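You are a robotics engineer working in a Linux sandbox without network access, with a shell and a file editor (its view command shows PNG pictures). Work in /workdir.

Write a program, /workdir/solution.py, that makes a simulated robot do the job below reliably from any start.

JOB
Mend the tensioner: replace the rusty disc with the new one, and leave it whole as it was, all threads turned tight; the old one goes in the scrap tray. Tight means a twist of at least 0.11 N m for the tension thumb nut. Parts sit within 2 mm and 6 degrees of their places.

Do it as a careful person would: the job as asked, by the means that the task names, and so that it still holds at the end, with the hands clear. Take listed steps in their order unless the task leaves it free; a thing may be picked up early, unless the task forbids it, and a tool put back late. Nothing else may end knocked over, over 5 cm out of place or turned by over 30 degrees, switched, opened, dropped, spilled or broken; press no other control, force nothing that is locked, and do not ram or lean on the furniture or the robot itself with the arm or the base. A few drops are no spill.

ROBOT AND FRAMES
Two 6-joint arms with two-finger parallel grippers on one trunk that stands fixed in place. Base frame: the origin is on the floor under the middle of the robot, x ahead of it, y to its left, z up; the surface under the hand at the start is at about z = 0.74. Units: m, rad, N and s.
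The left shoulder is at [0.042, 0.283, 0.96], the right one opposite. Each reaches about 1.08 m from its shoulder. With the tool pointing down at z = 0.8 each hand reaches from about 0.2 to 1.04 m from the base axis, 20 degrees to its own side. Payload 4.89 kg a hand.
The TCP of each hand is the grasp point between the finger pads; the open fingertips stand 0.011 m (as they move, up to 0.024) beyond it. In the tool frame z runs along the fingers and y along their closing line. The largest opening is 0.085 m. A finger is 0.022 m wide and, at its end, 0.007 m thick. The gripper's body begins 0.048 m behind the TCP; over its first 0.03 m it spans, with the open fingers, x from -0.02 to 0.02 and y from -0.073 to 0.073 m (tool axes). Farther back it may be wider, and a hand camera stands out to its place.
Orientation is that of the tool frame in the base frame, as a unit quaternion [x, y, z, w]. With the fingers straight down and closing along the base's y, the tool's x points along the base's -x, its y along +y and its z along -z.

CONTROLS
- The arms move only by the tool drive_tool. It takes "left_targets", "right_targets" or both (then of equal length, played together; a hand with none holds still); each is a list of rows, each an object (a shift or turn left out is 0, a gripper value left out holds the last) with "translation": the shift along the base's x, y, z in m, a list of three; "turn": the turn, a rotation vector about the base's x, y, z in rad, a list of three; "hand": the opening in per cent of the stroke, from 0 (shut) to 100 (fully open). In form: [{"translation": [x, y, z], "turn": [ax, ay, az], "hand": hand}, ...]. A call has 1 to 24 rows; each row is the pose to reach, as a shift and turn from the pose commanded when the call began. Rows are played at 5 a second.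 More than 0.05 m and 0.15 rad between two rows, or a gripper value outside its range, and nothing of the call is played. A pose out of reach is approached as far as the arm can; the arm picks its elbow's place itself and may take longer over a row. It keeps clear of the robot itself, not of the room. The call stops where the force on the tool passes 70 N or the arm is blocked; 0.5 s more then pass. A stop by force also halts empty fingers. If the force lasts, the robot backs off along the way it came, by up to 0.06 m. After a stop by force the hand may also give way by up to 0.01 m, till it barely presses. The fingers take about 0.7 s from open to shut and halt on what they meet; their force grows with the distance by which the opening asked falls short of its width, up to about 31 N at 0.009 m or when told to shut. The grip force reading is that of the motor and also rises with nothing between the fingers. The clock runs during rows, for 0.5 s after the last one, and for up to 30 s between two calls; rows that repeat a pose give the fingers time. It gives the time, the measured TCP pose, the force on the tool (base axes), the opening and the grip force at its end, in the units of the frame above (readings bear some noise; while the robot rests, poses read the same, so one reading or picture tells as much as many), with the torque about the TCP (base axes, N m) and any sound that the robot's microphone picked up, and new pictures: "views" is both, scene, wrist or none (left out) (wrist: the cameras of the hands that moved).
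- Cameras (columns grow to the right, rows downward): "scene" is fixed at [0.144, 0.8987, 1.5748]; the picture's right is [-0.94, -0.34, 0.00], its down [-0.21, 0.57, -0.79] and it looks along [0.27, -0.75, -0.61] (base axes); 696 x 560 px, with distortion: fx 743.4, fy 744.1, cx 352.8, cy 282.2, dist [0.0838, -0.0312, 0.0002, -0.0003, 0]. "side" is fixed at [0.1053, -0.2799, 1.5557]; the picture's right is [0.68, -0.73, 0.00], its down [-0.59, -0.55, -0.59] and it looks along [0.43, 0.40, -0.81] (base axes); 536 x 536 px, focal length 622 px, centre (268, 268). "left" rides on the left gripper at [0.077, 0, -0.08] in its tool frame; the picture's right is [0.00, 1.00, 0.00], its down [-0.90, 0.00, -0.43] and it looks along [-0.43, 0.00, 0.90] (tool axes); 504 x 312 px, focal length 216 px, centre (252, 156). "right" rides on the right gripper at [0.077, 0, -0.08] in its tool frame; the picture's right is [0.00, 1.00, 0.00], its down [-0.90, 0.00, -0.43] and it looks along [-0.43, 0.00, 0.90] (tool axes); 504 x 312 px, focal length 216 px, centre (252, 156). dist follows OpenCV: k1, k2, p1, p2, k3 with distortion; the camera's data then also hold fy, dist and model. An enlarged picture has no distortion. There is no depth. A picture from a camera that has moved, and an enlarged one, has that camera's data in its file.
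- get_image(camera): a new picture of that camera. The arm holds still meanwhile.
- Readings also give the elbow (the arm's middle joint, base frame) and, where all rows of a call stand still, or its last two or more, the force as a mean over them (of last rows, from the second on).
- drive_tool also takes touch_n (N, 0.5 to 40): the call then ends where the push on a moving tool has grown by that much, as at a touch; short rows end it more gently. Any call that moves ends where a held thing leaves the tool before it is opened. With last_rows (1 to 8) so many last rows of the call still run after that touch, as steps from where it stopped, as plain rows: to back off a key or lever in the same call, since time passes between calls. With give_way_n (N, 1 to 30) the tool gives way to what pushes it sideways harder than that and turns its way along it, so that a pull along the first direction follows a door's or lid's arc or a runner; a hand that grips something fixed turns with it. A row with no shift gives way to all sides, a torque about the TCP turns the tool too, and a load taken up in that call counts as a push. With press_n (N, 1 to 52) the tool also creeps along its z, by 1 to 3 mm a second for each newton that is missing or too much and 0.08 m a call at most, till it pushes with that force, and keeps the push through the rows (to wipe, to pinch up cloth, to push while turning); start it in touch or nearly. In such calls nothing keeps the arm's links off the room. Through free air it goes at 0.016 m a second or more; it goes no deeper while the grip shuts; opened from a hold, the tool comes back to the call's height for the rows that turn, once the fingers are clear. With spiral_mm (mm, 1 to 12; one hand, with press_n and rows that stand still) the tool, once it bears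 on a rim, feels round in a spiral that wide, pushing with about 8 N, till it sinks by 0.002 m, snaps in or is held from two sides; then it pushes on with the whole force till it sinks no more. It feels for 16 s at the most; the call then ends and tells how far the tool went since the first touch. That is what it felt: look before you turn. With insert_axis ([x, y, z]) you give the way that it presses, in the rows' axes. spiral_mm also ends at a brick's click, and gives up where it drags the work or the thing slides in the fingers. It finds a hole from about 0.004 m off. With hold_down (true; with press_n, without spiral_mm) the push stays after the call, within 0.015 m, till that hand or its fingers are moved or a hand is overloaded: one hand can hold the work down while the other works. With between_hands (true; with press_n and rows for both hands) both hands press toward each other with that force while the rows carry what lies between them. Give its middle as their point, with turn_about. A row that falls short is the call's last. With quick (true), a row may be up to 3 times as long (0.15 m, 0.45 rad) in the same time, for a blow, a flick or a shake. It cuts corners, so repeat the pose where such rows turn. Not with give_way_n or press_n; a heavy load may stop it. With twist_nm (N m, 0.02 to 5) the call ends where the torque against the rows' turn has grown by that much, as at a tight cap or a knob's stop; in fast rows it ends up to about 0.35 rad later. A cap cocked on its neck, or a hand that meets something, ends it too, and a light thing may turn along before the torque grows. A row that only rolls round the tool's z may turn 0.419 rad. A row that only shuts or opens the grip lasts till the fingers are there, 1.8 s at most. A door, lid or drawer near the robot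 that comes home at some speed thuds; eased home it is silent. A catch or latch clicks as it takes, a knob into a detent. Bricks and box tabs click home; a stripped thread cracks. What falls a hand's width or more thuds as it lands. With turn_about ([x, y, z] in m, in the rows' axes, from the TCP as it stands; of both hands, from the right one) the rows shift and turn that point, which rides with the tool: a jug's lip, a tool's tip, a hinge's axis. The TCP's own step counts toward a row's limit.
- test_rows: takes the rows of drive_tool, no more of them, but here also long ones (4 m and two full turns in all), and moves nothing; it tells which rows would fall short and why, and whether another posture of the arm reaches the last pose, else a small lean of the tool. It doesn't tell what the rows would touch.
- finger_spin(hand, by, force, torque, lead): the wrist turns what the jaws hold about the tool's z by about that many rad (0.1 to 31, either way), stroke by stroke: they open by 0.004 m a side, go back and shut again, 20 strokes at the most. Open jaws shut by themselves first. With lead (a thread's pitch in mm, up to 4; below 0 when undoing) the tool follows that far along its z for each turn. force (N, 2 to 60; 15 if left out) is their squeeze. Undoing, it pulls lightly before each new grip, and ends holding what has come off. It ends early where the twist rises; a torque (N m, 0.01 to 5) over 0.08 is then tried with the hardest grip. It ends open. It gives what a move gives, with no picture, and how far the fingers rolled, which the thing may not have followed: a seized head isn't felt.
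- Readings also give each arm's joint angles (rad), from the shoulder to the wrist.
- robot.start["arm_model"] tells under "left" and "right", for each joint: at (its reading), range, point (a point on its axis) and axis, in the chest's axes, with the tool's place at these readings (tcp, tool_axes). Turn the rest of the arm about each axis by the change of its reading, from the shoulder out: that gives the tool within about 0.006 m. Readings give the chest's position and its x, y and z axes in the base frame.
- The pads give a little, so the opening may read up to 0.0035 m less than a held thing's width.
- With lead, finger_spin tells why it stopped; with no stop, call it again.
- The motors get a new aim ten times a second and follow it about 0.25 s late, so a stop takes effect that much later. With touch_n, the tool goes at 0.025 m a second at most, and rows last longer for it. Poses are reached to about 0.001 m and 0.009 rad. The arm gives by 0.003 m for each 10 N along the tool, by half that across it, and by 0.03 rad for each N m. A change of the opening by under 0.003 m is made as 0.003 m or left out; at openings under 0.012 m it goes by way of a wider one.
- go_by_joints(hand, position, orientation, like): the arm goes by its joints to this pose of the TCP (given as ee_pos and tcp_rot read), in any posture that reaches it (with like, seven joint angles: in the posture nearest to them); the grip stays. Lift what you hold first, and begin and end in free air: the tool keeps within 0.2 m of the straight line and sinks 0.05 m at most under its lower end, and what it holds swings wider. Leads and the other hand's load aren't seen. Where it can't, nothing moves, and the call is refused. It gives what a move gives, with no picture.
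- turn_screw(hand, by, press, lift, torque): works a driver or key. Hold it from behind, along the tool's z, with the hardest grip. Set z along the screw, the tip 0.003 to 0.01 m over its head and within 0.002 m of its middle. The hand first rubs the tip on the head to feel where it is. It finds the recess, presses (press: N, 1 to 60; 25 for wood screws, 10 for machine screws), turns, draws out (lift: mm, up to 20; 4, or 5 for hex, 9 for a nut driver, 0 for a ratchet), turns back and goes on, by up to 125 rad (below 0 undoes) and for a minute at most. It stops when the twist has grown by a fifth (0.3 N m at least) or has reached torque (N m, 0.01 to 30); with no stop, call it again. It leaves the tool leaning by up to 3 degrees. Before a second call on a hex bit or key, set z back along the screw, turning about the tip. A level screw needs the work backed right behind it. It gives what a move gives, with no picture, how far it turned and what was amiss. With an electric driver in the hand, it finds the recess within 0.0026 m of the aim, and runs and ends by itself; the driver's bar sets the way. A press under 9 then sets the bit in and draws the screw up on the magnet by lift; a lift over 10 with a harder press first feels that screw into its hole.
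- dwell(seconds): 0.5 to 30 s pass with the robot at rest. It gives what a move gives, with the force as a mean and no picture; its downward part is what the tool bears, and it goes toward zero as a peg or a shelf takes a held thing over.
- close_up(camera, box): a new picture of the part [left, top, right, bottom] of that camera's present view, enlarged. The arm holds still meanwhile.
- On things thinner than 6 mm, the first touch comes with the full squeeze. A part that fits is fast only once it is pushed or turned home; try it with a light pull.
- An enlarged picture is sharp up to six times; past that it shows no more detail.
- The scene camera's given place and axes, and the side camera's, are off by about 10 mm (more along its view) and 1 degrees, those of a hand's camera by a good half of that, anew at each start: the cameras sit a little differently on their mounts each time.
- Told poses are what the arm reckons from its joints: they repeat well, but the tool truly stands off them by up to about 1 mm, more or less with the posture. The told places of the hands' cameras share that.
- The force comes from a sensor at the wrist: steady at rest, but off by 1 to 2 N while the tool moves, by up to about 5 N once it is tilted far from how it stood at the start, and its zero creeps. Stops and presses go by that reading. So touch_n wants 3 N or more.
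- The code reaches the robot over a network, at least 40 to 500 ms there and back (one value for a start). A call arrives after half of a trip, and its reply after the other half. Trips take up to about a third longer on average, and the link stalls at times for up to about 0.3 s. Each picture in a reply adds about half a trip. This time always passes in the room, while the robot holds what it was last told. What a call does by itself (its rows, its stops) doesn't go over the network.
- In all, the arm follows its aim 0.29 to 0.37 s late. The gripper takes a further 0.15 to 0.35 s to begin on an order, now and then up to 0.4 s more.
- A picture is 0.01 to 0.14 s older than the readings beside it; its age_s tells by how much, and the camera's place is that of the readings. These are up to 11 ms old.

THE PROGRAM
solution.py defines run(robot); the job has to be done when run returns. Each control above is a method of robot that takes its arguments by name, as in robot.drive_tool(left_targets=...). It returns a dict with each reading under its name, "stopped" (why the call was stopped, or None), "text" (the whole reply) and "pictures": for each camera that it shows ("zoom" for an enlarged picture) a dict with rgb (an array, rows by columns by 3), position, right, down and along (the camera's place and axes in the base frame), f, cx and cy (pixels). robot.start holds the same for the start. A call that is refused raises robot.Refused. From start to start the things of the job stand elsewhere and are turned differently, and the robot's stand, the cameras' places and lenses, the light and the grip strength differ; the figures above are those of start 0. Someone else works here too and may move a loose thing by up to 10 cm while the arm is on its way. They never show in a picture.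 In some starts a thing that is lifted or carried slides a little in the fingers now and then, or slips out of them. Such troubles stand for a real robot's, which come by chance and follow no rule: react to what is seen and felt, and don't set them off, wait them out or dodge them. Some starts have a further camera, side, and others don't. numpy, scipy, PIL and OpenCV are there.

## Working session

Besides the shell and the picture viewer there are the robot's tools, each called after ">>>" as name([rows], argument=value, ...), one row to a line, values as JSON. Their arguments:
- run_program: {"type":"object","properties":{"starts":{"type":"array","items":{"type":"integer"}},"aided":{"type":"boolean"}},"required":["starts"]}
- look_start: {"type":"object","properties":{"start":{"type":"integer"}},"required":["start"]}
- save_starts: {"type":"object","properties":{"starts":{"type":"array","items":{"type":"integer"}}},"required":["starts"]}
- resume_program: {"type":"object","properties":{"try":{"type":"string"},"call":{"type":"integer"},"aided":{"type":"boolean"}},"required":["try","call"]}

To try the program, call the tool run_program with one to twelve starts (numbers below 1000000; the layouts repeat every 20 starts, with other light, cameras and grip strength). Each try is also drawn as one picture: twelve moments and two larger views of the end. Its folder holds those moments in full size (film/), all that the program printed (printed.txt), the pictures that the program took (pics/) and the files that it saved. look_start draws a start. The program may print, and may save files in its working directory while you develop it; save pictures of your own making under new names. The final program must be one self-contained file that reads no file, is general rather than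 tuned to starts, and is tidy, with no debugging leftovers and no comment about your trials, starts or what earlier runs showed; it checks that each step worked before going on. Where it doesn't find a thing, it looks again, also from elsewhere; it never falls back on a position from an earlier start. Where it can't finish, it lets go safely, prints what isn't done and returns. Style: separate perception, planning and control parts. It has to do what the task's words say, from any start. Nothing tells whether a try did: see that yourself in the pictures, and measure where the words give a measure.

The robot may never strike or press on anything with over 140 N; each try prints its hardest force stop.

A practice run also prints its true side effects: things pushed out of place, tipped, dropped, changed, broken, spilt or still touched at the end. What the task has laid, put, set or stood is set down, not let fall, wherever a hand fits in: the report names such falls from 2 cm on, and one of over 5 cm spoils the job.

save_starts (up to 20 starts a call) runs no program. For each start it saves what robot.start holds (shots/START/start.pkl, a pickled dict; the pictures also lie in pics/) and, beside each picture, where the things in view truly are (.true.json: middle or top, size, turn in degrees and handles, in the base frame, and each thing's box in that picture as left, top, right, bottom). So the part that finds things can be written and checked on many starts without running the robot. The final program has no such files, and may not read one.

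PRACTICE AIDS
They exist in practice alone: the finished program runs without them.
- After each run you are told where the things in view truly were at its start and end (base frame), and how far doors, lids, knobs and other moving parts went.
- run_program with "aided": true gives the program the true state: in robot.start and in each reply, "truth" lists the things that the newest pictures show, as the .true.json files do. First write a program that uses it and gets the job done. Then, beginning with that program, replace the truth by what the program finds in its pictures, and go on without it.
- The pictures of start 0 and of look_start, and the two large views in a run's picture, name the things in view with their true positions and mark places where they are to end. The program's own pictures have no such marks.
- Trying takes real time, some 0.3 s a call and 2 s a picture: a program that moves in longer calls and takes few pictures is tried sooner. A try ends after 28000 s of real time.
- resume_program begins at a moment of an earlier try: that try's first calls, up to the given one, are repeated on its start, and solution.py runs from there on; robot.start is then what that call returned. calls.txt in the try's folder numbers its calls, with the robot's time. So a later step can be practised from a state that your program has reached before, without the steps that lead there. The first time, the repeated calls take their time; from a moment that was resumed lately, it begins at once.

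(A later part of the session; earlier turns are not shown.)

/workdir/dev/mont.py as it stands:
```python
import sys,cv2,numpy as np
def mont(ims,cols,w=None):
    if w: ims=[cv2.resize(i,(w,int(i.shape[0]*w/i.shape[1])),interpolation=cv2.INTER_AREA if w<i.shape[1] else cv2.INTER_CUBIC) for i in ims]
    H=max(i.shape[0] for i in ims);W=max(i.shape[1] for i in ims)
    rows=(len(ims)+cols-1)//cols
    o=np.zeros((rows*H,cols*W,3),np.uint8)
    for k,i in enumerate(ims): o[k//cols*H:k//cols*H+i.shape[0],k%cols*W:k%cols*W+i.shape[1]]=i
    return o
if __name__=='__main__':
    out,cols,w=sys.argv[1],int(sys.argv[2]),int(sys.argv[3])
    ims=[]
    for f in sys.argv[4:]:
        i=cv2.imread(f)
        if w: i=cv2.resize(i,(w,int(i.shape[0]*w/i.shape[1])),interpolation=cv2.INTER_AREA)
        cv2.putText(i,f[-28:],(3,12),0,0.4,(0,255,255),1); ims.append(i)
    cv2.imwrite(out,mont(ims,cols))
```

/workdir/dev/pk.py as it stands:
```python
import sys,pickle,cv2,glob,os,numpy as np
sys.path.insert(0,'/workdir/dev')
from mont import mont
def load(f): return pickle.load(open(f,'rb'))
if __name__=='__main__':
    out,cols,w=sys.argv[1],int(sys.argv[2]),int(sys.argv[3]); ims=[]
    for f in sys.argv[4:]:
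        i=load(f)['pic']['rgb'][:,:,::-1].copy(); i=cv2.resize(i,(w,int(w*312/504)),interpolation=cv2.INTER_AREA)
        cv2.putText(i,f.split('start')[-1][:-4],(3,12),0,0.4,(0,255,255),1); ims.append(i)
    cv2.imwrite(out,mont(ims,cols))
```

View /workdir/dev/m1.png

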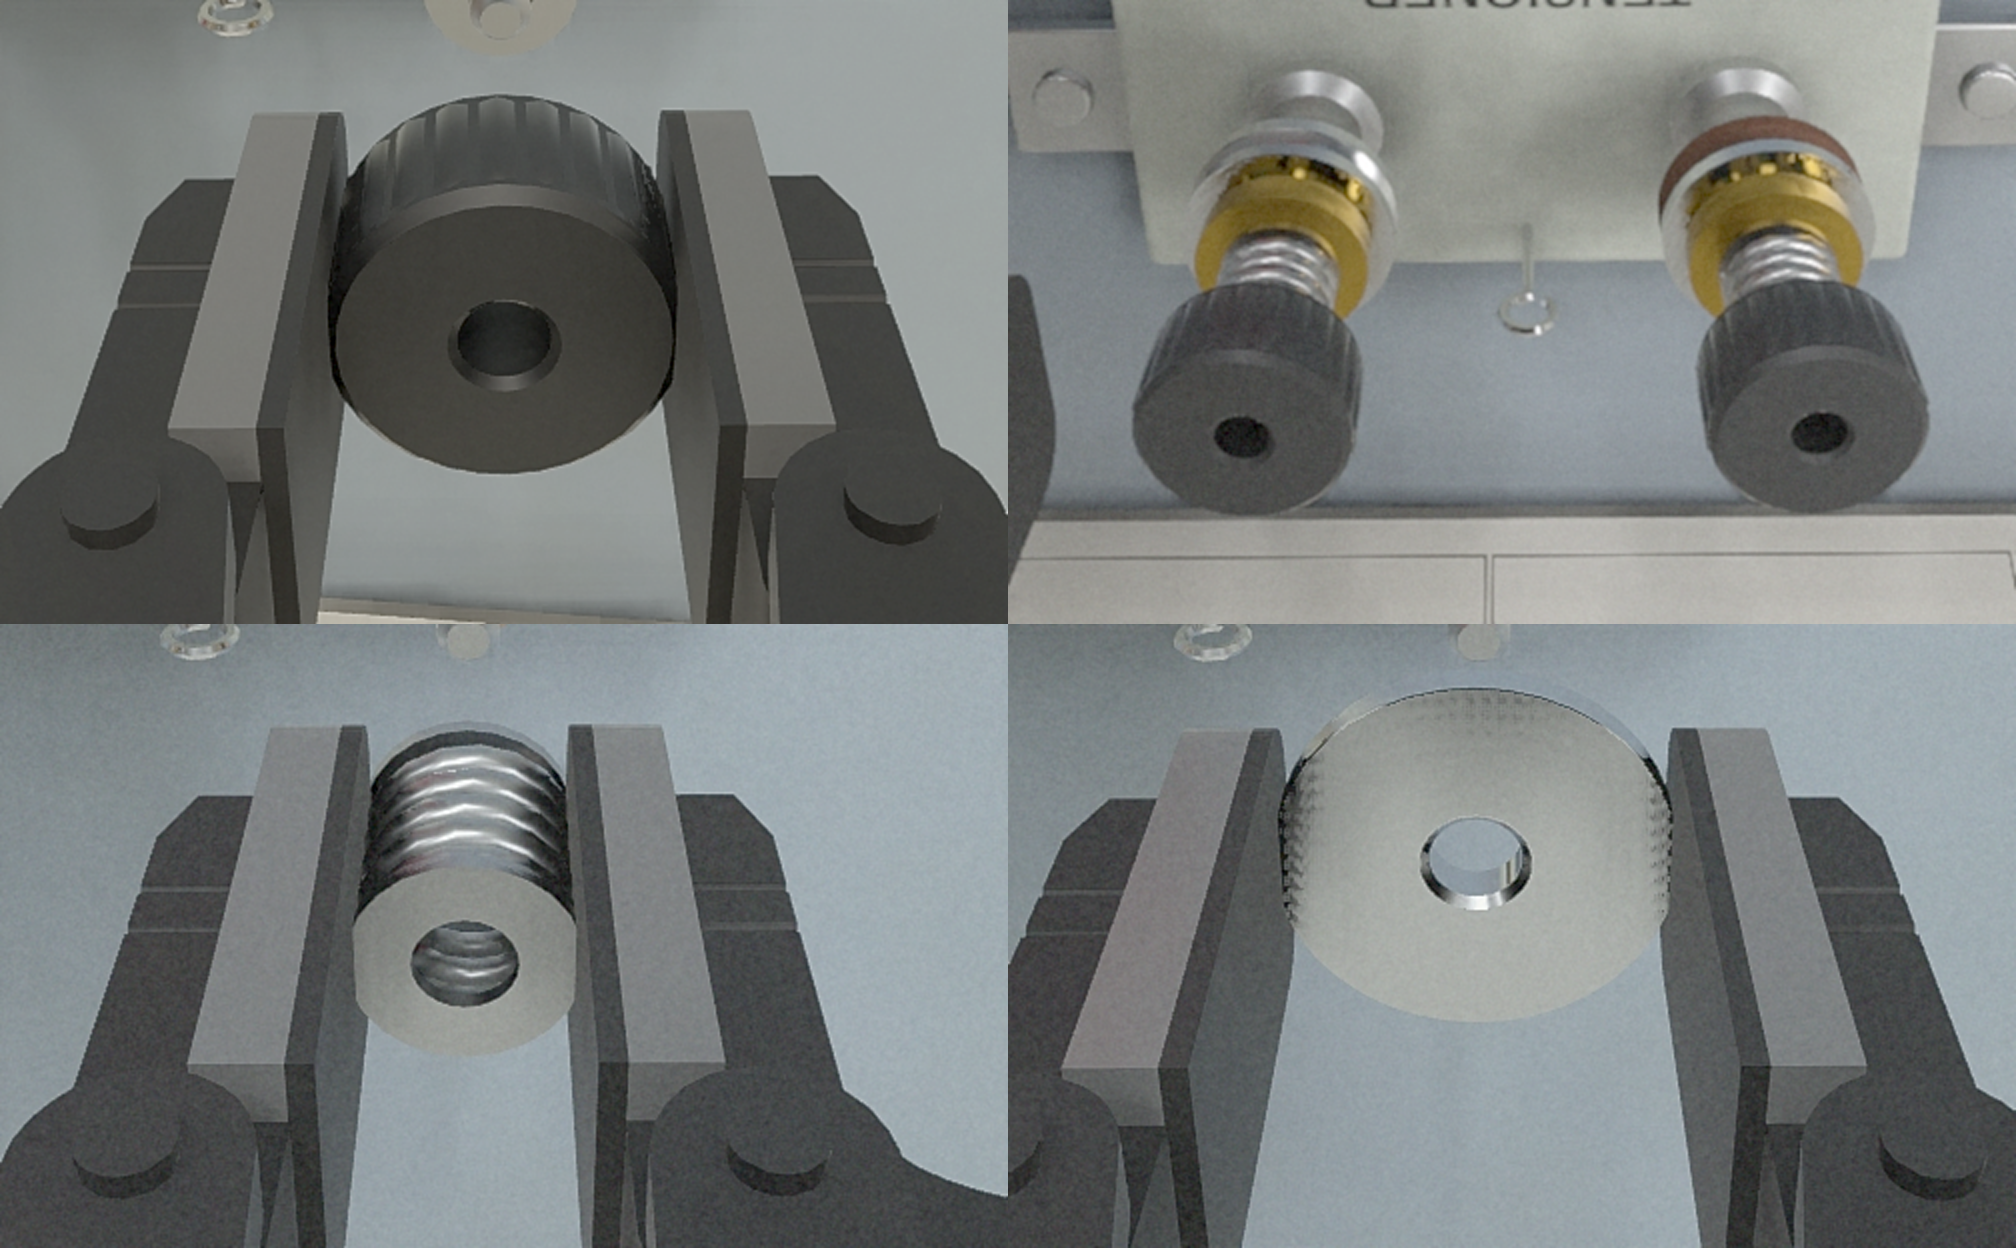

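```bash
mkdir -p /workdir/dev && cd /workdir && cat > dev/per.py <<'E'
import itertools
from dataclasses import dataclass
import cv2
import numpy as np
from scipy.ndimage import map_coordinates
from scipy.spatial.transform import Rotation

def vec(x=0.0, y=0.0, z=0.0):
    return np.array([x, y, z], float)

def turn(rotvec):
    return Rotation.from_rotvec(rotvec).as_matrix()

def at_height(point, z):
    return vec(point[0], point[1], z)

@dataclass
class Pose:
    pos: np.ndarray
    rot: np.ndarray
    def apply(self, points):
        return points @ self.rot.T + self.pos
    def undo(self, points):
        return (points - self.pos) @ self.rot
    def then(self, inner):
        return Pose(self.apply(inner.pos), self.rot @ inner.rot)
    def inverse(self):
        return Pose(-self.pos @ self.rot, self.rot.T)

class View:
    def __init__(self, picture, tool, mount):
        self.rgb = picture["rgb"]
        self.size = np.array(self.rgb.shape[1::-1])
        self.focal = picture["f"]
        self.centre = np.array([picture["cx"], picture["cy"]]) - 0.5
        self.tool = tool
        self.camera = tool.then(mount)
        self.lab = cv2.cvtColor(self.rgb.astype(np.float32) / 255, cv2.COLOR_RGB2Lab)
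        soft = cv2.GaussianBlur(self.lab * np.float32([1, 2, 2]), (0, 0), 0.9)
        self.gradient = np.dstack([cv2.Sobel(soft, -1, dx, 1 - dx, scale=0.125) for dx in (1, 0)])
    def project(self, points, camera=None):
        local = (camera or self.camera).undo(points)
        return self.centre + self.focal * local[..., :2] / np.maximum(local[..., 2:], 1e-3)
    def on_plane(self, pixels, z):
        rays = np.insert((pixels - self.centre) / self.focal, 2, 1.0, axis=-1) @ self.camera.rot.T
        return self.camera.pos + rays * (z - self.camera.pos[2]) / rays[..., 2:]
    def inside(self, pixels, margin=2):
        return np.all((pixels >= margin) & (pixels <= self.size - 1 - margin), axis=-1)
    def sample(self, image, pixels):
        where = np.moveaxis(pixels[..., ::-1], -1, 0)
        return np.stack([map_coordinates(layer, where, order=1) for layer in np.moveaxis(np.atleast_3d(image), -1, 0)], -1)
    def edge_strength(self, pixels, normals):
        g = self.sample(self.gradient, pixels)
        return np.linalg.norm(g[..., :3] * normals[..., :1] + g[..., 3:] * normals[..., 1:], axis=-1)

def ring(radius, z, count=60):
    angle = np.linspace(0, 2 * np.pi, count, endpoint=False)[:, None] + [0, 0.01]
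    return np.stack([radius * np.cos(angle), radius * np.sin(angle), np.full_like(angle, z)], -1)

def normals_of(pixels):
    along = pixels[..., 1, :] - pixels[..., 0, :]
    along /= np.linalg.norm(along, axis=-1, keepdims=True)
    return along[..., ::-1] * [1, -1]

def silhouette(view, strokes, pose):
    pixels = view.project(pose.apply(strokes[:, 0])).astype(np.float32)
    hull = cv2.convexHull(pixels)
    depth = np.array([cv2.pointPolygonTest(hull, tuple(map(float, p)), True) for p in pixels])
    return strokes[depth < 0.05]

def snap(view, pixels, reach):
    normals = normals_of(pixels)
    steps = np.arange(-reach, reach + 0.01, 0.5)
    line = pixels[:, :1] + steps[:, None] * normals[:, None]
    strength = view.edge_strength(line, normals[:, None])
    peaks = (strength[:, 1:-1] >= strength[:, :-2]) & (strength[:, 1:-1] > strength[:, 2:])
    merit = peaks * np.sqrt(strength[:, 1:-1]) * (1 - 0.6 * np.abs(steps[1:-1]) / reach)
    best = merit.argmax(1) + 1
    a, b, c = (strength[np.arange(len(best)), best + k] for k in (-1, 0, 1))
    shift = steps[best] + 0.25 * (c - a) / np.maximum(2 * b - a - c, 1e-6)
    weight = (merit.max(1) > 0) * view.inside(pixels[:, 0], reach) * b**2 / (b**2 + 1.5**2)
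    return pixels[:, 0] + np.clip(shift, -reach, reach)[:, None] * normals, normals, weight

def fit_edges(views, model, guess, spread, reaches=(6, 4, 3, 2.5), noise=0.6):
    guess, spread = np.array(guess, float), np.array(spread, float)
    params = guess.copy()
    for reach in reaches:
        found = [snap(view, pixels, reach) for view, pixels in zip(views, model(params))]
        edges, normals, weight = (np.concatenate(column) for column in zip(*found))
        def misfit(p):
            return np.sum((np.concatenate(model(p))[:, 0] - edges) * normals, axis=1)
        slope = np.stack([(misfit(params + 1e-3 * step) - misfit(params)) * 1e3 for step in np.diag(spread)], 1)
        for _ in range(5):
            error = misfit(params)
            trust = weight / (1 + (error / (0.25 * reach)) ** 2) / noise**2
            step = np.linalg.solve(slope.T * trust @ slope + np.eye(len(params)), slope.T * trust @ error + (params - guess) / spread)
            params -= step * spread
    error = misfit(params)
    fit_edges.last=(error,weight,edges)
    return params, np.mean(weight * (np.abs(error) < 1.2))
E
cat > dev/h.py <<'E'
import sys,glob,pickle,numpy as np,cv2
sys.path.insert(0,'/workdir/dev')
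from per import *
from pk import load
from mont import mont
np.set_printoptions(precision=3,suppress=True,linewidth=200)
s_,c_=0.43,np.sqrt(1-0.43**2)
MR=np.array([[0,1,0],[-c_,0,-s_],[-s_,0,c_]]).T
NOM=Pose(vec(0.077,0,-0.08),MR)
def camrot(p):
    return Rotation.from_matrix(np.array([p['right'],p['down'],p['along']]).T).as_matrix()
def view(f,mount=NOM):
    d=load(f); p=d['pic']
    v=View(p,Pose(np.array(d['pos']),camrot(p)@MR.T),mount); v.truth=d['truth']; v.name=f.split('start')[-1][:-4]; v.width=d['width']
    return v
def mount_of(q): return Pose(NOM.pos+q[:3],turn(q[3:6])@NOM.rot)
def draw(v,*pts,scale=2,gamma=0.7,text=None):
    im=((v.rgb[:,:,::-1]/255.)**gamma*255).astype(np.uint8); im=cv2.resize(im,None,fx=scale,fy=scale,interpolation=cv2.INTER_CUBIC)
    for P,c in zip(pts,[(0,255,0),(0,0,255),(255,0,0),(0,255,255)]*5):
        for p in np.reshape(P,(-1,2)):
            if np.all(np.abs(p)<5000): cv2.circle(im,tuple(int(x) for x in ((p+0.5)*scale-0.5)*16),int(12*max(1,scale/1.5)),c,-1,cv2.LINE_AA,4)
    cv2.putText(im,getattr(v,'name','')+' '+(text or ''),(3,14),0,0.5,(0,255,255),1)
    return im
def T(v,name): return [t for t in v.truth if t['name']==name and ('centre' in t or 'top' in t)]
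E
cat > /tmp/a.py <<'E'
import sys; sys.path.insert(0,'/workdir/dev')
from h import *
ims=[]
for s in (3,4,5,6,7,8,9,10):
    v=view(f'runs/010_start{s}/v001_overz.pkl')
    v=view(f'runs/010_start{s}/v000_over.pkl')
    xs=np.arange(0.3,0.9,0.001);ys=np.arange(-0.4,0.5,0.001)
    G=np.stack(np.meshgrid(xs,ys,indexing='ij')+[np.full((len(xs),len(ys)),0.75)] if 0 else list(np.meshgrid(xs,ys,indexing='ij'))+[np.full((len(xs),len(ys)),0.75)],-1)
    uv=v.project(G).astype(np.float32)
    ims.append(cv2.remap(v.rgb[:,:,::-1],uv[...,0],uv[...,1],cv2.INTER_LINEAR))
    for n,z in(('tension thumb nut',0.82),('peg block',0.75),('scrap tray',0.75)):
        t=T(v,n)[0]; p=at_height(t.get('centre',t.get('top')),z)+[0.006,0.006,0]*np.array(1)
        print(s,n,v.sample(cv2.blur(v.lab,(3,3)),v.project(p[None]))[0],end=' | ')
    print('median',np.median(v.lab.reshape(-1,3),0))
cv2.imwrite('dev/m1.png',mont([cv2.resize(i,None,fx=.7,fy=.7) for i in ims],3))
E
python3 /tmp/a.py
```

```text
3 tension thumb nut [18.661 -0.342  1.41 ] | 3 peg block [52.859  6.692 24.506] | 3 scrap tray [25.016 36.155 23.593] | median [53.644 -1.828 -1.578]
4 tension thumb nut [15.699 -0.761  0.516] | Traceback (most recent call last):
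  File "/tmp/a.py", line 12, in <module>
    t=T(v,n)[0]; p=at_height(t.get('centre',t.get('top')),z)+[0.006,0.006,0]*np.array(1)
      ~~~~~~^^^
IndexError: list index out of range
```

View /workdir/dev/m1.png

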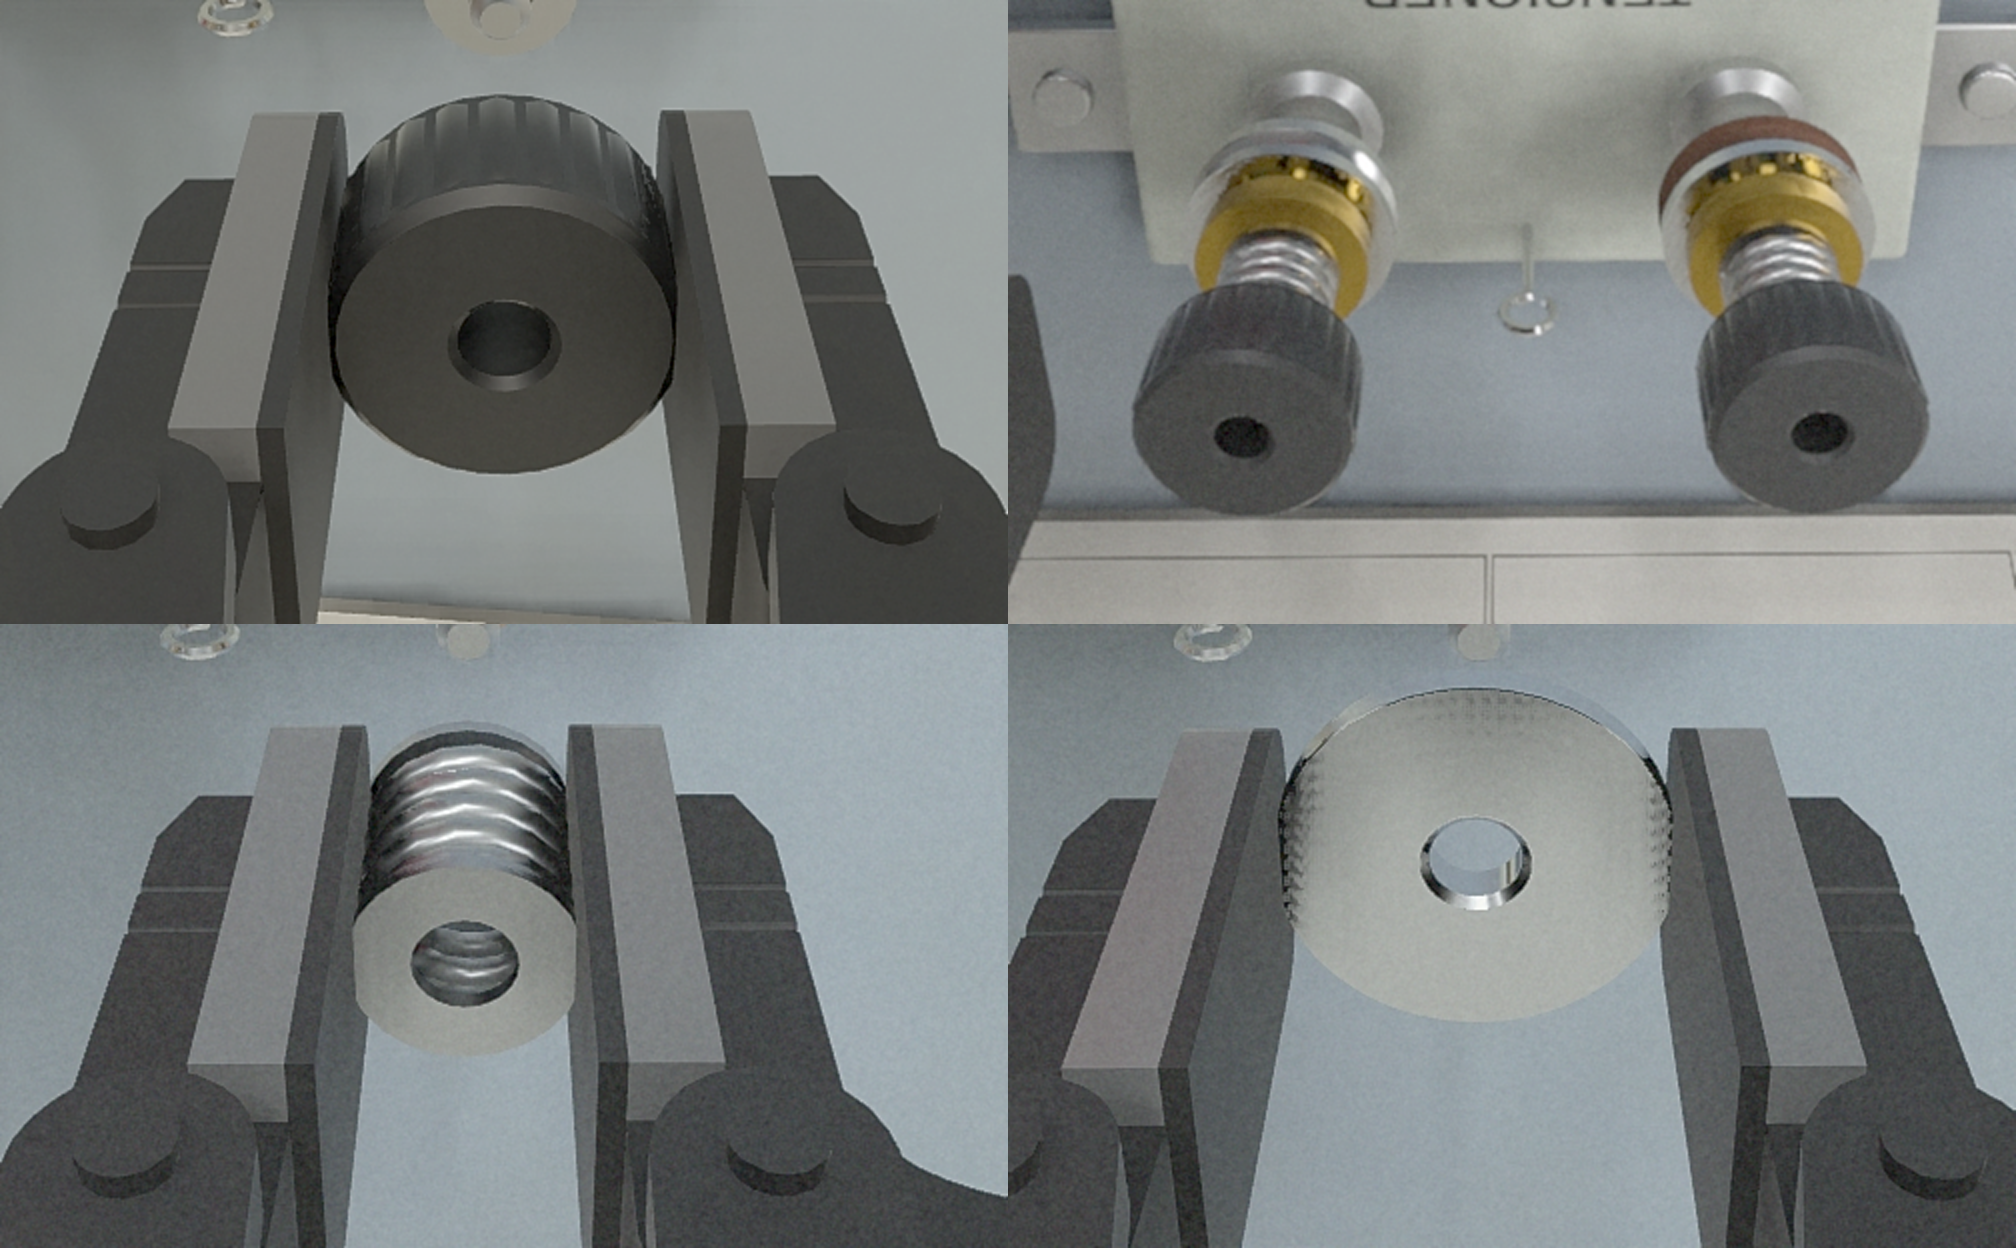

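```bash
cd /workdir && cat >> dev/per.py <<'E'

TABLE_Z=0.74
NUT_TOP=0.823
POST_GAP=0.068
from scipy.optimize import least_squares

class TopDown:
    def __init__(self, view, centre, half, z, step=0.001):
        self.step = step
        self.origin = at_height(centre, z) - vec(half, half)
        index = np.arange(int(2 * half / step) + 1)
        pixels = view.project(self.point(np.stack(np.meshgrid(index, index), -1))).astype(np.float32)
        self.lab = cv2.remap(view.lab, pixels, None, cv2.INTER_LINEAR)
        self.seen = view.inside(pixels, 1)
    def point(self, cells):
        return self.origin + np.insert(np.asarray(cells, float) * self.step, 2, 0.0, axis=-1)
    def disc(self, diameter):
        return cv2.getStructuringElement(cv2.MORPH_ELLIPSE, (int(diameter / self.step) | 1,) * 2)
    def blobs(self, mask, opening):
        mask = cv2.morphologyEx((mask & self.seen).astype(np.uint8), cv2.MORPH_OPEN, self.disc(opening))
        for contour in cv2.findContours(mask, cv2.RETR_EXTERNAL, cv2.CHAIN_APPROX_NONE)[0]:
            centre, sides, angle = cv2.minAreaRect(contour)
            yaw = np.radians(angle + 90 * (sides[0] < sides[1]))
            yield self.point(centre), np.sort(sides)[::-1] * self.step, yaw, cv2.contourArea(contour) / max(np.prod(sides), 1)

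def dark_knobs(view, centre, half):
    top = TopDown(view, centre, half, NUT_TOP - 0.005)
    light = cv2.GaussianBlur(top.lab[..., 0], (0, 0), 1.0)
    table = np.percentile(view.lab[..., 0], 70)
    knobs = []
    for share in (0.45, 0.6, 0.75):
        dark = cv2.morphologyEx((light < share * table).astype(np.uint8), cv2.MORPH_CLOSE, top.disc(0.003))
        holes = cv2.findContours(dark, cv2.RETR_CCOMP, cv2.CHAIN_APPROX_SIMPLE)[0]
        cv2.fillPoly(dark, [h for h in holes if cv2.contourArea(h) < 100], 1)
        for point, sides, _, _ in top.blobs(dark > 0, 0.018):
            if sides[1] < 0.034 and sides[0] < 0.05 and all(np.linalg.norm(point - other) > 0.01 for other in knobs):
                knobs.append(point)
    return knobs
E
cat > /tmp/a.py <<'E'
import sys; sys.path.insert(0,'/workdir/dev')
from h import *
for s in (3,4,5,6,7,8,9,10):
  for f in sorted(glob.glob(f'runs/010_start{s}/v00[0-7]*')):
    v=view(f); 
    if 'over.' in f: N=[np.array(t['centre']) for t in T(v,'tension thumb nut')]
    k=dark_knobs(v,vec(0.6,0.05),0.3)
    print(v.name,len(k),[((min(k,key=lambda p:np.linalg.norm(p-n))-n)[:2]*1000).round(1) if k else None for n in N])
E
python3 /tmp/a.py
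```

```text
3/v000_over 6 [array([ 5., -2.]), array([ 4.7, -2.1])]
3/v001_overz 5 [array([ 4.5, -2. ]), array([ 5.1, -2.3])]
3/v002_cal 2 [array([ 4., -2.]), array([ 4.5, -3. ])]
3/v003_cal 2 [array([-1., -4.]), array([-0.5, -4.5])]
3/v004_cal 4 [array([ 0., -5.]), array([-1.2, -4.6])]
3/v005_cal 4 [array([3., 3.]), array([ 2., -1.])]
3/v006_cal 2 [array([2.7, 2.4]), array([3. , 1.5])]
3/v007_rust 2 [array([ 4.2, -1.9]), array([ 4.5, -3. ])]
4/v000_over 9 [array([3.5, 2. ]), array([4.2, 2.9])]
4/v001_overz 5 [array([2.5, 1.5]), array([4.5, 2.9])]
4/v002_cal 2 [array([ 4.4, -0. ]), array([5.5, 1.5])]
4/v003_cal 3 [array([ 2.8, -7.1]), array([ 3., -5.])]
4/v004_cal 3 [array([ 2.3, -6.2]), array([ 2. , -2.5])]
4/v005_cal 6 [array([-1. ,  1.1]), array([-1.5,  1.5])]
4/v006_cal 3 [array([-0.4,  3.2]), array([-0.6,  4.3])]
4/v007_rust 2 [array([ 1.9, -0.1]), array([2.2, 2.7])]
5/v000_over 8 [array([-7.5,  0. ]), array([-1.5, -1.5])]
5/v001_overz 2 [array([-3.5,  0. ]), array([-2. , -1.5])]
5/v002_cal 2 [array([-3.,  0.]), array([-1.4, -1.7])]
5/v003_cal 3 [array([-1. ,  2.5]), array([0.5, 1. ])]
5/v004_cal 2 [array([1.5, 1.5]), array([ 1.5, 69.5])]
5/v005_cal 3 [array([ 0.4, -3.4]), array([-1.3, -6.1])]
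5/v006_cal 2 [array([-1.2, -5.4]), array([-1.2, -6.4])]
5/v007_rust 2 [array([-1.3,  1.6]), array([ 0.4, -0.2])]
6/v000_over 8 [array([ 2.9, -3.9]), array([ 2.5, -4. ])]
6/v001_overz 5 [array([-0.9, -5. ]), array([ 2.5, -4.5])]
6/v002_cal 2 [array([ 4., -2.]), array([ 3.5, -3.5])]
6/v003_cal 3 [array([-2., -3.]), array([-2. , -3.5])]
6/v004_cal 4 [array([-0.7, -4.2]), array([-1. , -4.5])]
6/v005_cal 4 [array([6.1, 0.7]), array([2.8, 0.1])]
6/v006_cal 2 [array([5.5, 0.5]), array([ 2.5, -0.5])]
6/v007_rust 2 [array([ 5. , -2.1]), array([ 4.6, -3.6])]
7/v000_over 7 [array([-1.5,  1. ]), array([-7.4,  2.7])]
7/v001_overz 4 [array([-2.,  1.]), array([-5.7,  3.3])]
7/v002_cal 2 [array([0.5, 0. ]), array([-0.5, -2.5])]
7/v003_cal 3 [array([-1.5, -0.5]), array([-2.3, -1.4])]
7/v004_cal 3 [array([-2.1, -2.8]), array([-2.1, 65.2])]
7/v005_cal 2 [array([3.3, 6.2]), array([ 0.9, -3.7])]
7/v006_cal 2 [array([-1.9, -7.1]), array([-1.2, -2.9])]
7/v007_rust 2 [array([ 2.4, -1.5]), array([ 1.5, -3.5])]
8/v000_over 5 [array([0.5, 0. ]), array([0. , 2.5])]
8/v001_overz 7 [array([ 0.5, -0.5]), array([-4.5,  2. ])]
8/v002_cal 2 [array([ 1. , -1.5]), array([1. , 2.5])]
8/v003_cal 3 [array([ 1.5, -4. ]), array([ 0.7, -0.4])]
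8/v004_cal 4 [array([ 1.5, -1.5]), array([0.7, 5.5])]
8/v005_cal 3 [array([-2.8, -6.3]), array([-4., -2.])]
8/v006_cal 2 [array([-1.4, -2.3]), array([-3.2,  0.6])]
8/v007_rust 2 [array([-7.5, -2.6]), array([-7.5,  3.5])]
9/v000_over 7 [array([-2.5, -1.5]), array([-6.2, -1.2])]
9/v001_overz 5 [array([-2.8, -2.4]), array([-2.9, -1.8])]
9/v002_cal 2 [array([-1.5, -0.5]), array([-1.5, -1.5])]
9/v003_cal 3 [array([-1.4,  4.7]), array([-2.,  4.])]
9/v004_cal 3 [array([-0.5,  4. ]), array([-1. ,  4.5])]
9/v005_cal 3 [array([  2., -10.]), array([-1.5, -6.5])]
9/v006_cal 2 [array([ 1.6, -5.3]), array([ 0.3, -6.4])]
9/v007_rust 2 [array([-3.6, -0.6]), array([-3.6, -0.7])]
10/v000_over 9 [array([ 3., -1.]), array([ 4., -0.])]
10/v001_overz 5 [array([ 3.5, -1. ]), array([ 3.5, -0. ])]
10/v002_cal 2 [array([ 3.2, -1.8]), array([ 3.5, -0.5])]
10/v003_cal 4 [array([-0.3, -3.9]), array([-0.8, -2.4])]
10/v004_cal 5 [array([-0.5, -3. ]), array([-0.5, -0. ])]
10/v005_cal 4 [array([ 2., -1.]), array([ 0.9, -1.2])]
10/v006_cal 2 [array([ 3.2, -0.6]), array([2.3, 2.6])]
10/v007_rust 2 [array([-1. , -3.1]), array([-0.8,  0.4])]
```

```bash
cd /workdir && python3 - <<'E'
s=open('dev/per.py').read()
s=s.replace('''        where = np.moveaxis(pixels[..., ::-1], -1, 0)
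        return np.stack([map_coordinates(layer, where, order=1) for layer in np.moveaxis(np.atleast_3d(image), -1, 0)], -1)
''','''        table = pixels.reshape(-1, pixels.shape[-2], 2).astype(np.float32)
        return cv2.remap(image, table, None, cv2.INTER_LINEAR).reshape(*pixels.shape[:-1], -1)
''')
s=s.replace('''        self.gradient = np.dstack([cv2.Sobel(soft, -1, dx, 1 - dx, scale=0.125) for dx in (1, 0)])''','''        self.gradient = [cv2.Sobel(soft, -1, dx, 1 - dx, scale=0.125) for dx in (1, 0)]''')
s=s.replace('''    def edge_strength(self, pixels, normals):
        g = self.sample(self.gradient, pixels)
        return np.linalg.norm(g[..., :3] * normals[..., :1] + g[..., 3:] * normals[..., 1:], axis=-1)
''','''    def change(self, pixels, normals):
        return sum(self.sample(g, pixels) * normals[..., k, None] for k, g in enumerate(self.gradient))
''')
s=s.replace("strength = view.edge_strength(line, normals[:, None])","strength = np.linalg.norm(view.change(line, normals[:, None]), axis=-1)")
s+='''
def grid(half, step, axes=(0, 1)):
    ticks = np.arange(-half, half + 1e-9, step)
    shifts = np.zeros((len(ticks) ** 2, 3))
    shifts[:, axes] = list(itertools.product(ticks, ticks))
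    return shifts

def sweep(view, strokes, shifts, dark=False):
    normals = normals_of(view.project(strokes))
    change = view.change(view.project(strokes[:, 0] + shifts[:, None]), normals)
    strength = np.maximum(-change[..., 0], 0) if dark else np.linalg.norm(change, axis=-1)
    score = np.mean(strength / (strength + 2.5), axis=1)
    return shifts[score.argmax()], score.max()

def lathe(profile):
    return np.concatenate([ring(r / 1000, z / 1000) for r, z in profile])

NUT=[(12,0),(13,-1),(13,-13),(12,-14)]
def locate_nut(view, guess, reach, profile=NUT):
    strokes = silhouette(view, lathe(profile), Pose(guess, np.eye(3)))
    shift, _ = sweep(view, strokes + guess, grid(reach, 0.0005), dark=True)
    place, quality = fit_edges([view], lambda p: [view.project(strokes + p)], guess + shift, [0.002, 0.002, 0.003], (4, 3, 2.5))
    return place, quality
'''
open('dev/per.py','w').write(s)
E
cat > /tmp/a.py <<'E'
import sys; sys.path.insert(0,'/workdir/dev')
from h import *
import time
ims=[]
for s in (3,4,5,6,7,8,9,10):
  N=[at_height(t['centre'],0.823) for t in T(view(f'runs/010_start{s}/v000_over.pkl'),'tension thumb nut')]
  for f in sorted(glob.glob(f'runs/010_start{s}/v00[2-7]*')):
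    v=view(f); t=time.time(); P=[];out=[]
    for n in N:
        p,q=locate_nut(v,n,0.014); P.append(fit_edges.last[2]); out+=[((p-n)*1000).round(1),round(q,2)]
    print(v.name,*out,round(time.time()-t,2))
    if s in(5,7): ims.append(draw(v,*P,scale=1.25))
cv2.imwrite('dev/m1.png',mont(ims,3))
E
python3 /tmp/a.py
```

```text
3/v002_cal [ 2.8 -2.2  2.6] 0.81 [ 3.3 -2.2  2.4] 0.85 0.05
3/v003_cal [-1.3 -3.6  0.6] 0.74 [-1.  -3.6  1.9] 0.88 0.04
3/v004_cal [-1.6 -2.7  2.3] 0.94 [-1.  -3.8  1.5] 0.94 0.04
3/v005_cal [2.9 2.5 1.8] 0.94 [ 4.3  3.7 -2.4] 0.73 0.04
3/v006_cal [2.9 3.2 1.3] 0.89 [3.2 2.5 1.4] 0.83 0.04
3/v007_rust [ 2.6 -1.7  2.4] 0.91 [ 3.1 -2.   2.4] 0.89 0.05
4/v002_cal [ 6.8  1.  -4.8] 0.85 [ 7.4  1.1 -4.8] 0.81 0.04
4/v003_cal [ 0.4 -2.  -0.2] 0.58 [ 3.7 -7.3 -4.9] 0.89 0.05
4/v004_cal [ 3.  -7.  -4.9] 0.97 [ 3.9 -8.  -5.9] 0.87 0.05
4/v005_cal [ 0.2  7.9 -6.1] 0.96 [ 0.5  6.5 -4.6] 0.73 0.04
4/v006_cal [ 0.1  7.9 -6.5] 0.87 [-2.1  1.4  0.9] 0.57 0.04
4/v007_rust [ 6.7  1.4 -4.2] 0.62 [ 4.8  2.9 -1.7] 0.53 0.05
5/v002_cal [-5.1 -0.4  5. ] 0.85 [-3.6 -0.2  5.2] 0.83 0.04
5/v003_cal [-0.8  3.   0.9] 0.75 [-0.1  3.7  4.4] 0.82 0.04
5/v004_cal [-0.4  4.1  5. ] 0.95 [1.  3.2 4.2] 0.79 0.04
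5/v005_cal [-2.3 -3.7  4. ] 0.96 [-0.3 -2.9  1.3] 0.73 0.04
5/v006_cal [-1.9 -4.1  3.4] 0.84 [-0.5 -4.2  2.1] 0.78 0.04
5/v007_rust [-4.3  1.3  4. ] 0.94 [ 2.5 -0.7 -0.4] 0.58 0.04
6/v002_cal [ 2.3 -2.3  3.8] 0.83 [ 1.7 -2.2  4. ] 0.81 0.04
6/v003_cal [-2.3 -1.6  4.6] 0.92 [-2.8 -1.8  3.5] 0.88 0.04
6/v004_cal [-1.5 -1.7  3.9] 0.94 [-1.9 -2.3  3.1] 0.9 0.04
6/v005_cal [4.1 2.9 3. ] 0.96 [ 4.5  4.  -0.1] 0.69 0.05
6/v006_cal [3.9 2.6 2.6] 0.91 [3.1 1.7 4.6] 0.91 0.04
6/v007_rust [ 3.  -2.4  3.2] 0.9 [ 2.6 -2.6  3.3] 0.94 0.04
7/v002_cal [0.4 0.3 0.3] 0.52 [ 0.2 -1.9 -0.9] 0.6 0.05
7/v003_cal [-2.3  1.6  5.9] 0.86 [-2.2  1.1  4. ] 0.89 0.04
7/v004_cal [-2.8 -1.5  1.8] 0.72 [-3.5 -0.5  4. ] 0.9 0.04
7/v005_cal [ 1.5 -0.8  4.6] 0.92 [2.3 0.2 0.9] 0.75 0.04
7/v006_cal [-0.1 -0.4  3.5] 0.85 [-0.  -0.7  2.2] 0.71 0.05
7/v007_rust [ 3.9 -0.8  0.4] 0.57 [-1.2 -2.8  3.6] 0.91 0.04
8/v002_cal [ 3.2 -0.  -7.9] 0.59 [-6.   5.5 -0.4] 0.48 0.04
8/v003_cal [-0.4  0.1  0.8] 0.54 [-0.5  8.6 -2.9] 0.58 0.04
8/v004_cal [-0.9  0.1 -0. ] 0.56 [0.2 7.2 0.2] 0.47 0.04
8/v005_cal [-3.4 -5.8 -1.3] 0.51 [-2.7 -0.6 -1.3] 0.58 0.04
8/v006_cal [-1.3  2.5 -7.3] 0.67 [-3.4 -0.3 -2.1] 0.57 0.04
8/v007_rust [-8.3 -3.5  0.6] 0.45 [-8.1  3.8 -0.3] 0.44 0.04
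9/v002_cal [-3.7 -0.6  1.6] 0.83 [-3.9 -0.5  1.8] 0.87 0.04
9/v003_cal [-1.9  5.3  1.7] 0.88 [-2.   5.2  1.5] 0.85 0.04
9/v004_cal [-1.6  5.4  1.3] 0.95 [-1.5  4.5  0.5] 0.89 0.04
9/v005_cal [ 0.7 -4.1  0.7] 0.97 [ 0.3 -4.8  1.1] 0.94 0.05
9/v006_cal [ 1.5 -3.6  0.5] 0.87 [ 1.  -4.2  1.1] 0.88 0.04
9/v007_rust [-3.9 -0.5  0.9] 0.92 [-4.1 -0.8  1.1] 0.93 0.04
10/v002_cal [ 4.8 -1.1 -4.4] 0.81 [ 5.2 -0.9 -4.9] 0.86 0.04
10/v003_cal [-0.2 -4.2 -4.6] 0.91 [-2.2  9.2  1.9] 0.55 0.04
10/v004_cal [-1.2 -2.6 -2.3] 0.63 [-0.2 -4.5 -5.1] 0.89 0.04
10/v005_cal [ 2.9  4.4 -5.2] 0.95 [ 2.8  3.3 -4.6] 0.74 0.04
10/v006_cal [ 3.   5.2 -5.6] 0.86 [ 3.   4.3 -4.6] 0.91 0.04
10/v007_rust [ 0.5 -2.5 -1.4] 0.61 [ 0.7 -0.3 -1.4] 0.51 0.04
```

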